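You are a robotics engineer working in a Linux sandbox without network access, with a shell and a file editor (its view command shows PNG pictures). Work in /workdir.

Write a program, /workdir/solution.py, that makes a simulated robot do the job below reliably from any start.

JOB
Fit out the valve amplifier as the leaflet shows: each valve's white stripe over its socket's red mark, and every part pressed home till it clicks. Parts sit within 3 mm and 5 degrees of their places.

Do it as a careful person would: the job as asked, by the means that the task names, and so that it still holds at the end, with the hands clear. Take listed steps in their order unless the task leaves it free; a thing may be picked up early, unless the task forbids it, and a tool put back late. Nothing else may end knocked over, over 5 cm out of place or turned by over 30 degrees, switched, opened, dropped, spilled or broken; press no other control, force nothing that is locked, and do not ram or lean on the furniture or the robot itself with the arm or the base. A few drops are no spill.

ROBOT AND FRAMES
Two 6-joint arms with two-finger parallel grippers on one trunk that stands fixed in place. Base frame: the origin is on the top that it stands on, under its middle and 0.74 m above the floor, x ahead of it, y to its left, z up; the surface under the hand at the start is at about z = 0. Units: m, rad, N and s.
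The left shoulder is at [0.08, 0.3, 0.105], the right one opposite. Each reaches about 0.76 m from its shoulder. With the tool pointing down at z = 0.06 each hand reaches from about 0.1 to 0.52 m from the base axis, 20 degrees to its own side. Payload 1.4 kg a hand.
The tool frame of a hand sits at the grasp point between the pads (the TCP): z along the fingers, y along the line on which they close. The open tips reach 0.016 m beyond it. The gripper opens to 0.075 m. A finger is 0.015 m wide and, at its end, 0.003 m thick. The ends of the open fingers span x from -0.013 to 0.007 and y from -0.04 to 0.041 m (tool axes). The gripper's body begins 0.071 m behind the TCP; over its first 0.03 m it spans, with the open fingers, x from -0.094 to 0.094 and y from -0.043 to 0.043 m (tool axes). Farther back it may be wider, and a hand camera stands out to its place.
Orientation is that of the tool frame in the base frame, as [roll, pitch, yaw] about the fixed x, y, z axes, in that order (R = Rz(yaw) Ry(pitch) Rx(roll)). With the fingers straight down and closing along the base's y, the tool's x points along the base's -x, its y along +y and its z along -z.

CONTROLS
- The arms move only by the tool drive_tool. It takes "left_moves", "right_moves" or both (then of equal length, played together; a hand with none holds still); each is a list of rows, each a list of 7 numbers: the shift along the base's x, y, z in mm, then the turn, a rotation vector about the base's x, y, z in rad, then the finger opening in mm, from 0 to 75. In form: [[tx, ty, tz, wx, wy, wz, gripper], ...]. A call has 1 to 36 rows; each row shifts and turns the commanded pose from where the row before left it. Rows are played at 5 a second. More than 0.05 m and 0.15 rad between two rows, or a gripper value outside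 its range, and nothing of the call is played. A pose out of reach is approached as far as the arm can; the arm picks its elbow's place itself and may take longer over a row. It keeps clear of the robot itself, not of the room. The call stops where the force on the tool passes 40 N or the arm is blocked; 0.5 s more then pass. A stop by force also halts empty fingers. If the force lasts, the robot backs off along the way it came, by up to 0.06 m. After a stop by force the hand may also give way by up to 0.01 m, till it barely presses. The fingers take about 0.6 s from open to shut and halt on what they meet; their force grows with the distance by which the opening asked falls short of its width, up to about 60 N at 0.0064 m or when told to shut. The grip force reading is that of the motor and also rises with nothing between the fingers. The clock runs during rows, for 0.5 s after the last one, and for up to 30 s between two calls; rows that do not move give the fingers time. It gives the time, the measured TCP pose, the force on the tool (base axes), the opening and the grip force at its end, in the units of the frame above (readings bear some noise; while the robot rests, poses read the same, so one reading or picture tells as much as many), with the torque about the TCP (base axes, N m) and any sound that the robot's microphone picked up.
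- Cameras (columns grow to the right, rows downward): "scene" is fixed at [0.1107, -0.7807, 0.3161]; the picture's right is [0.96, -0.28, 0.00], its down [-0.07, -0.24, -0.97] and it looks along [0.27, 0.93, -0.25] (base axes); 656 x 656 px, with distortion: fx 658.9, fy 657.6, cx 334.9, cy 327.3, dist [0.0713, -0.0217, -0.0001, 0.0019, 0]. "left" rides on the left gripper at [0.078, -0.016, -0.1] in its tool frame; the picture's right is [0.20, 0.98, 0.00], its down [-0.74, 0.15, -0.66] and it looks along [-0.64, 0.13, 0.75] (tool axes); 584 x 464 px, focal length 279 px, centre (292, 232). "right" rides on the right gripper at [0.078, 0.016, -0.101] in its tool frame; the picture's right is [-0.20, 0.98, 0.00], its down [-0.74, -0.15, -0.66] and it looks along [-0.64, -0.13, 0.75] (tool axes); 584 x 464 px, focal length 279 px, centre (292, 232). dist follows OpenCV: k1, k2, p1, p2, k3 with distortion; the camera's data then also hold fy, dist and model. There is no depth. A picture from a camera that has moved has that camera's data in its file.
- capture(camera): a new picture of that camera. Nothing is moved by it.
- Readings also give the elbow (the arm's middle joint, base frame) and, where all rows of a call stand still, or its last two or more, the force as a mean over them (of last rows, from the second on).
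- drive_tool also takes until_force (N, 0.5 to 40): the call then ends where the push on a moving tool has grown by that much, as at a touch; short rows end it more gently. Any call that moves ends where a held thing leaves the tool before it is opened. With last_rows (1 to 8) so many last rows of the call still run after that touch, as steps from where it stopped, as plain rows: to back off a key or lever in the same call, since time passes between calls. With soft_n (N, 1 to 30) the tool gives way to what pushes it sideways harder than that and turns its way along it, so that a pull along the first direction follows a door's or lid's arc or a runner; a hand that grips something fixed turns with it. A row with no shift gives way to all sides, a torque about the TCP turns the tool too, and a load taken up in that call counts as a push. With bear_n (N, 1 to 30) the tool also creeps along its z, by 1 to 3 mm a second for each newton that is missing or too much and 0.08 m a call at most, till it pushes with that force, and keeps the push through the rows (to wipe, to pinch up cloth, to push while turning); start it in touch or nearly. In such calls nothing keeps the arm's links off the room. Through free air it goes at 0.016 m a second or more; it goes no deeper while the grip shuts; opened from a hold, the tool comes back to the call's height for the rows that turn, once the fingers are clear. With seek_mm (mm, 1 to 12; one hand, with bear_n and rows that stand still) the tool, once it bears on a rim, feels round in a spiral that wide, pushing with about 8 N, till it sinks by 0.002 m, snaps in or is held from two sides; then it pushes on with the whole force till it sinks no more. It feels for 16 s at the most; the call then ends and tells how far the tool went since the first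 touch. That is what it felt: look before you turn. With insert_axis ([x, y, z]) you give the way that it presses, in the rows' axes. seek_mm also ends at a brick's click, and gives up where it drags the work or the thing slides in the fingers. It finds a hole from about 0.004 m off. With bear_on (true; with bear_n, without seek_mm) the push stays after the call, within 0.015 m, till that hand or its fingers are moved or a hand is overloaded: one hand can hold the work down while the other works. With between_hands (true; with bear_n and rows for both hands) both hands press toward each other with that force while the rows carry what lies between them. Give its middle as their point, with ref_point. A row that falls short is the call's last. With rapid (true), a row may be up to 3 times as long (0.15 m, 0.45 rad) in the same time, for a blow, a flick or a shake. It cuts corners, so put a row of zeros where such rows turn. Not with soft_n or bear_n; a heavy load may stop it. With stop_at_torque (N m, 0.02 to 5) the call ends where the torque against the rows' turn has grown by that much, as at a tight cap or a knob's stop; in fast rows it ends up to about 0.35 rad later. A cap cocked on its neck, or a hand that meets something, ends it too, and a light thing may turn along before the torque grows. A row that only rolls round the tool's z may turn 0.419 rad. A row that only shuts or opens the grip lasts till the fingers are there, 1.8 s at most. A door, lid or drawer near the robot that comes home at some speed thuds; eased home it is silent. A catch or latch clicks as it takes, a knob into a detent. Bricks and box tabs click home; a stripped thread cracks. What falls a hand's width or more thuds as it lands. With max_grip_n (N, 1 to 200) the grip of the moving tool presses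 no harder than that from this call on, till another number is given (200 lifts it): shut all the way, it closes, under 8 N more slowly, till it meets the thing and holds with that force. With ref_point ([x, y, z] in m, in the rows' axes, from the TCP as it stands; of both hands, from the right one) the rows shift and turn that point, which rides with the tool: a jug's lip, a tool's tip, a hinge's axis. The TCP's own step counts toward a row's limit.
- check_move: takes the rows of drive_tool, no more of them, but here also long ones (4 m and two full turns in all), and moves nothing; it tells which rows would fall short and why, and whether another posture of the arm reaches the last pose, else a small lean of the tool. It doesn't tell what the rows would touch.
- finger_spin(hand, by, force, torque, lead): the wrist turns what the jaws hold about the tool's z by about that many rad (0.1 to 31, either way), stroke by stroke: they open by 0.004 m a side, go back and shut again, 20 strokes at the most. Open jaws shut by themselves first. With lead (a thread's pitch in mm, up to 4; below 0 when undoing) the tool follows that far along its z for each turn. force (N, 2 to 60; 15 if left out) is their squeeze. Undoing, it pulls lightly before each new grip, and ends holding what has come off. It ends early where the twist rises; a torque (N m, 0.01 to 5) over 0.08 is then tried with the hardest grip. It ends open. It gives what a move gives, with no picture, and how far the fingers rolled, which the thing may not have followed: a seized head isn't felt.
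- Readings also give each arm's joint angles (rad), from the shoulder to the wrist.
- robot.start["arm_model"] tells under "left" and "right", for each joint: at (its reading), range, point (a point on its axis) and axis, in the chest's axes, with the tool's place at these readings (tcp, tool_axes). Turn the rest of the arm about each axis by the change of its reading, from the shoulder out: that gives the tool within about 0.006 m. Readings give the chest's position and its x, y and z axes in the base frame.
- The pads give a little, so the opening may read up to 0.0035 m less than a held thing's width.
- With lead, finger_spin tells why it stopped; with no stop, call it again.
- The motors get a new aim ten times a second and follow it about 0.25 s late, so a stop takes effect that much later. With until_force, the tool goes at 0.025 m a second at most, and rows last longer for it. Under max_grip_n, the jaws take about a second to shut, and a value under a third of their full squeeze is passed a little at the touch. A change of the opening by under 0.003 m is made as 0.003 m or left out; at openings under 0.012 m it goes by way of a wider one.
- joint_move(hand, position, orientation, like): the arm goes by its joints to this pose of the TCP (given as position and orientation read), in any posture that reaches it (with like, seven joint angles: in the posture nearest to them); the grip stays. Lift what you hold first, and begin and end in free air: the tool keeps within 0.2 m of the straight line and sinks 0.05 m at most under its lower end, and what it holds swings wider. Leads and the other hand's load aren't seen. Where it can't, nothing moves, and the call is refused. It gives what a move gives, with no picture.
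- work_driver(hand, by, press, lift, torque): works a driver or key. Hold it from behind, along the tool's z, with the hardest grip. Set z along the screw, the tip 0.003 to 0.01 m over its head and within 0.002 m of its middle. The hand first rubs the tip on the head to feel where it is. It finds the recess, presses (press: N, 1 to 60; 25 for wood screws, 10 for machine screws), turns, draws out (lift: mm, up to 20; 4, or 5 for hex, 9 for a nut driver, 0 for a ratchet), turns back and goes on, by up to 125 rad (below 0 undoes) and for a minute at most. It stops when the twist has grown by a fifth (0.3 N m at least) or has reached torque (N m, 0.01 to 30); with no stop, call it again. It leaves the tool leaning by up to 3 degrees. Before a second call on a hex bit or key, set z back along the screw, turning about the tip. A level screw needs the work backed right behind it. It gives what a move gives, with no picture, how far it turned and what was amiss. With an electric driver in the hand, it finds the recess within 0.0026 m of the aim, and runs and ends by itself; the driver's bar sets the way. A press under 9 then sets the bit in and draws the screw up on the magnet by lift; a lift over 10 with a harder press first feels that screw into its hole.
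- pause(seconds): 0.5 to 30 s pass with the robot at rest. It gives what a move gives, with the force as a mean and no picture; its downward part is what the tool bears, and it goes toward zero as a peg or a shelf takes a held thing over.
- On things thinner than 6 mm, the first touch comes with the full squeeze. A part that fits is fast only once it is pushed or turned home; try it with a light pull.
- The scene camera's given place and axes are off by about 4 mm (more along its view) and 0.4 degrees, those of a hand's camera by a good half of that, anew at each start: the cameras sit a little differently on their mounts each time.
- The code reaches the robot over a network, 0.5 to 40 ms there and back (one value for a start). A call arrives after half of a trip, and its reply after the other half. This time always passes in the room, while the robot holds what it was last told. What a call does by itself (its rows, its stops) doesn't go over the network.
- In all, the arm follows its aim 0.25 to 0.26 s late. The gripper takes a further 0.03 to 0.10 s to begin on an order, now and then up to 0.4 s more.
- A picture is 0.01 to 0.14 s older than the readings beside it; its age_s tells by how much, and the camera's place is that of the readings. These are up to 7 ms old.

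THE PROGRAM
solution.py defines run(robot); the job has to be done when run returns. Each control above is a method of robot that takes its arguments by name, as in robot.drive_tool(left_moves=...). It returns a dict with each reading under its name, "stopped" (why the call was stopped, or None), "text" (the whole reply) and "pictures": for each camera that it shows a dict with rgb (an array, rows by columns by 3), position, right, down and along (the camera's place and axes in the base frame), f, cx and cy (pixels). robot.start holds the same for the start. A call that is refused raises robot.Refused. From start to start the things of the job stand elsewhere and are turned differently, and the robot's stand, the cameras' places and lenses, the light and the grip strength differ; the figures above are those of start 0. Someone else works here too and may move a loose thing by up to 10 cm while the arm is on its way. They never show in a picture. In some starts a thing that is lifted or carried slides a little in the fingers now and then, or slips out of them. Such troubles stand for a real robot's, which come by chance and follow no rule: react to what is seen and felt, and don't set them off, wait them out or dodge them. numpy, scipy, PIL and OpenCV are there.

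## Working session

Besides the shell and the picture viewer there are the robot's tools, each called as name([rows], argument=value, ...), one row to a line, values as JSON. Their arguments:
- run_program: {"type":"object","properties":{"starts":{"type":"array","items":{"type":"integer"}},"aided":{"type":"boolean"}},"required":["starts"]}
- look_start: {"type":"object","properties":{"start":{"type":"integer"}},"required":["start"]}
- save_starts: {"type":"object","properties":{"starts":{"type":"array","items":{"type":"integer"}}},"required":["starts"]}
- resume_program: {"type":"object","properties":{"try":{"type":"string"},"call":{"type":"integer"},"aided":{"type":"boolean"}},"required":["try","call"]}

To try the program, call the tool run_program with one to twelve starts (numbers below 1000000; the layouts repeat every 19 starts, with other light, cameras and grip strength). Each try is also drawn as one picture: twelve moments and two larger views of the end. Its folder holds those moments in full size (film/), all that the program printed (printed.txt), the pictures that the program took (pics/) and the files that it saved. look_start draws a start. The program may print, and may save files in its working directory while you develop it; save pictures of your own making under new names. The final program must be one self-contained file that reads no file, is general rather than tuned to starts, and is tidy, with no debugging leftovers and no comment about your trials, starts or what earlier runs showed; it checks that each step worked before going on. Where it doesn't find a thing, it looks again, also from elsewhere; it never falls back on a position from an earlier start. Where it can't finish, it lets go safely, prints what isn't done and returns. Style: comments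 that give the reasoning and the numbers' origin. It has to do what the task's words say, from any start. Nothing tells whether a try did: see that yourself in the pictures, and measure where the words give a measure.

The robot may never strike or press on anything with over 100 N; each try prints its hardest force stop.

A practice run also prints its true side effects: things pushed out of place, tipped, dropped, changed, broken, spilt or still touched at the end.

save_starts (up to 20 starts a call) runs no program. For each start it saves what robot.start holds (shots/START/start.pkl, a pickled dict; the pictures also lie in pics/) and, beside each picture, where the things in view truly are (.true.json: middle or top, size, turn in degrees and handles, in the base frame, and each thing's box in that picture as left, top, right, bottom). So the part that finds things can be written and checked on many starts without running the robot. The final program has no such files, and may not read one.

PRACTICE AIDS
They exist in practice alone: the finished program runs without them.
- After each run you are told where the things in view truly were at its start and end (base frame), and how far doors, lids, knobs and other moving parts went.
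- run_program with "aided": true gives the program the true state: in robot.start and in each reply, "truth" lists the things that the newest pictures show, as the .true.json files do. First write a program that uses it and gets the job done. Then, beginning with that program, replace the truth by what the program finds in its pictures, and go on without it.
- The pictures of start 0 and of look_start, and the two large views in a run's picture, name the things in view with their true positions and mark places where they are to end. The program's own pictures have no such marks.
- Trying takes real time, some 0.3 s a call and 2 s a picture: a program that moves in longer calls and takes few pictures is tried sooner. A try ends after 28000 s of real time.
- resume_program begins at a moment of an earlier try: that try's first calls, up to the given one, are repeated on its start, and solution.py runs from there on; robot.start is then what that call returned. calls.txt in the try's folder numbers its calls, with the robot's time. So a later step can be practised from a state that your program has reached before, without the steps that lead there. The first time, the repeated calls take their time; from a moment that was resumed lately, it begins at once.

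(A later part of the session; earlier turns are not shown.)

View /workdir/tmp/a.png

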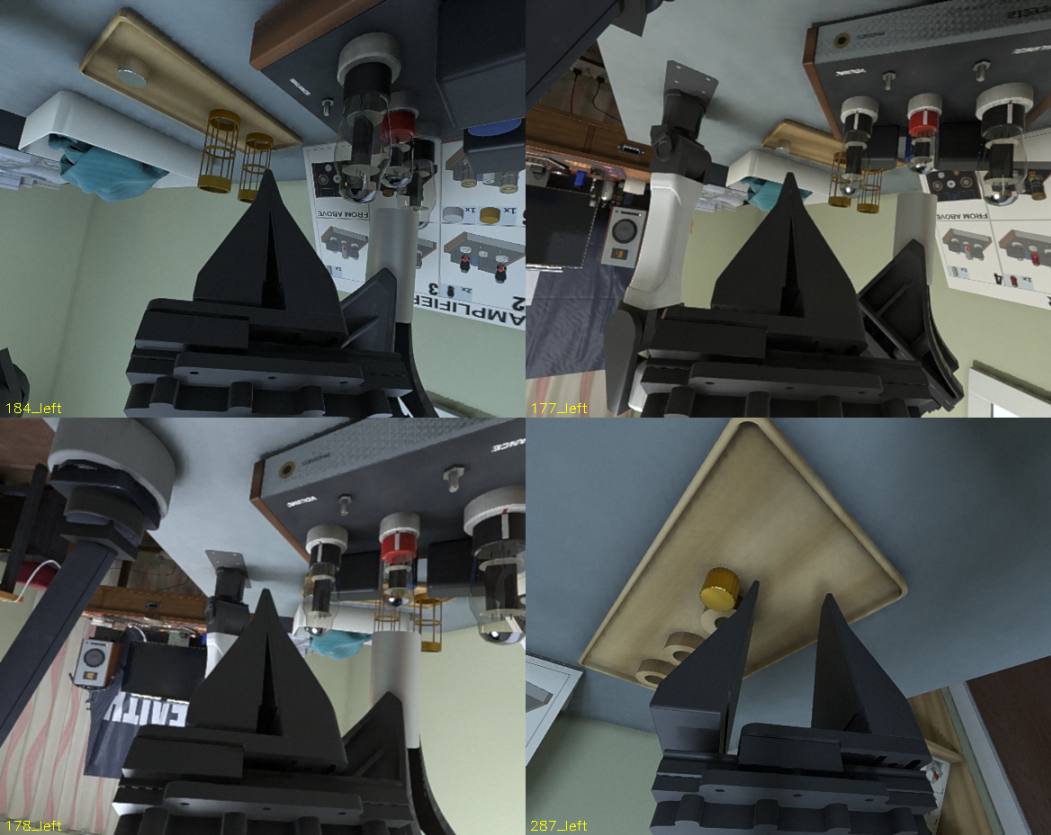

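```bash
cd /workdir && python3 - <<'E'
L=[l.split() for l in open('runs/059_start3034/calls.txt')]
t=[float(l[1]) for l in L]; out=[]
for i,l in enumerate(L):
    d=t[i]-(t[i-1] if i else 0)
    out.append(('\n%s:'%l[0] if l[3]=='capture' and L[i-1][3]!='capture' else '')+('C' if l[3]=='capture' else '%.1f'%d))
s=' '.join(out).split('\n')
print('\n'.join(x for x in s if len(x)>45))
E
head -c 300 runs/059_start3034/pics/072_right.json; ls runs/059_start3034/film
```

```text
57:C C 2.8 1.7 1.5 1.6 1.5 1.5 2.3 1.1 1.2 1.9 4.8 4.0 1.1 2.8 
92:C C 3.0 1.7 1.5 1.6 1.5 1.5 2.3 1.1 1.1 2.0 7.8 1.2 4.5 
125:C C 3.0 1.7 1.5 1.5 1.5 1.1 2.3 1.1 1.1 1.6 3.7 4.4 2.5 
158:C C 3.2 1.7 1.5 1.3 2.6 1.7 1.5 1.5 2.3 1.2 1.1 1.5 5.2 5.6 1.2 3.3 1.1 
196:C C 3.2 1.7 1.5 1.6 1.5 2.3 1.1 1.1 1.8 7.4 1.1 4.6 1.1 
234:C C 3.5 1.8 1.5 1.5 1.5 2.3 1.1 1.2 1.7 8.2 2.0 4.1 
271:C 1.7 1.1 0.9 0.9 0.9 1.8 1.7 1.7 2.3 1.1 1.1 1.1 
306:C C 3.0 1.7 1.5 1.3 2.6 1.7 1.5 1.5 2.3 1.1 1.2 1.1 2.2 5.0 2.0 6.2 1.2 
343:C C 3.5 1.7 1.5 1.4 2.5 1.7 1.5 1.5 2.4 1.1 0.9 1.1 5.0 2.5 6.8
{"position": [0.0748, -0.0366, 0.1748], "right": [0.2543, 0.9611, 0.1086], "down": [0.1452, -0.1489, 0.9782], "along": [0.9562, -0.2329, -0.1773], "f": 279.1, "cx": 292.0, "cy": 232.0, "age_s": 0.098}00_0s.png
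01_39s.png
02_88s.png
03_142s.png
04_195s.png
05_229s.png
06_292s.png
07_348s.png
08_429s.png
09_530s.png
10_627s.png
11_741s.png
```

```bash
cd /workdir && cmp solution.py exp/final_v5.py && cat > solution.py <<'E'
def run(robot):
    s = robot.start
    print({k: s.get(k) for k in ("time", "stopped", "heard", "left_position", "left_wrist_force", "left_gripper_width")})
E
```

```text
(no output)
```

resume_program(try="059_start3034", call=132)

```text
start 3034: the program ran to its end; ended at 318 s after 0 calls; force stops 1, the hardest at 40 N; side effects: amp driver is still touched; picture: runs/060_start3034/film.png
truly, at the start (base frame, m): valve amplifier middle [0.275, -0.009, 0.048], turned -150.0 degrees; large valve middle [0.45, 0.217, 0.059], turned -99.0 degrees; large valve middle [0.381, 0.227, 0.059], turned -99.0 degrees; small valve middle [0.311, 0.238, 0.044], turned -99.0 degrees; shield can middle [0.322, -0.319, 0.047], turned -88.0 degrees; valve guard middle [0.477, -0.313, 0.062], turned -88.0 degrees; valve guard middle [0.397, -0.316, 0.062], turned -88.0 degrees; volume knob middle [0.244, -0.346, 0.014], turned 97.0 degrees; valve tray middle [0.346, 0.232, 0.01], turned -99.0 degrees; guard tray middle [0.367, -0.317, 0.007], turned -88.0 degrees; amplifier leaflet middle [0.625, -0.02, 0.133], turned -90.0 degrees; teal t-shirt middle [0.369, -0.582, 0.05], its own corners (two of the hem, then the upper outer ends) [[0.326, -0.68, 0.006], [0.345, -0.648, 0.005], [0.409, -0.678, 0.035], [0.394, -0.678, 0.008]], the middle of its top edge [0.391, -0.523, 0.083], 12% lying open; washing basket middle [0.375, -0.578, 0.035], turned 180.0 degrees
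truly, at the end (base frame, m): valve amplifier middle [0.275, -0.009, 0.048], turned -150.0 degrees; large valve middle [0.213, -0.039, 0.102], turned -150.0 degrees; large valve middle [0.332, 0.028, 0.102], turned -150.0 degrees; small valve middle [0.273, -0.006, 0.087], turned -150.0 degrees; shield can middle [0.322, -0.319, 0.047], turned -88.0 degrees; valve guard middle [0.477, -0.313, 0.062], turned -88.0 degrees; valve guard middle [0.397, -0.316, 0.062], turned -88.0 degrees; volume knob middle [0.244, -0.346, 0.014], turned 97.0 degrees; balance knob middle [0.237, 0.249, 0.014], turned -99.0 degrees; guard tray middle [0.367, -0.317, 0.007], turned -88.0 degrees; valve tray middle [0.346, 0.233, 0.01], turned -99.0 degrees; amplifier leaflet middle [0.625, -0.02, 0.133], turned -90.0 degrees
{'time': 317.8, 'stopped': 'stopped in row 3 (left hand): the force on the tool passed its limit at 40 N (the readings are from after the stop); the commanded pose is now the measured one', 'heard': 'snap', 'left_position': [0.2674, -0.0164, 0.1157], 'left_wrist_force': [-0.8, 1.7, 3.8], 'left_gripper_width': 0.0245}
```

```bash
cd /workdir && cp exp/final_v5.py solution.py && md5sum solution.py runs/05[6-9]_start30*/solution.py | awk '{print $1}' | uniq -c && python3 -c "import ast;ast.parse(open('solution.py').read())" && grep -n "^import\|^from" solution.py && grep -nci "truth\|pickle\|imwrite\|open(" solution.py
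```

```text
     25 840335f48aee74c34a94ef20d1fbf69a
12:import math
13:import re
14:from contextlib import suppress
16:import cv2
17:import numpy as np
18:from scipy.spatial.transform import Rotation
0
```

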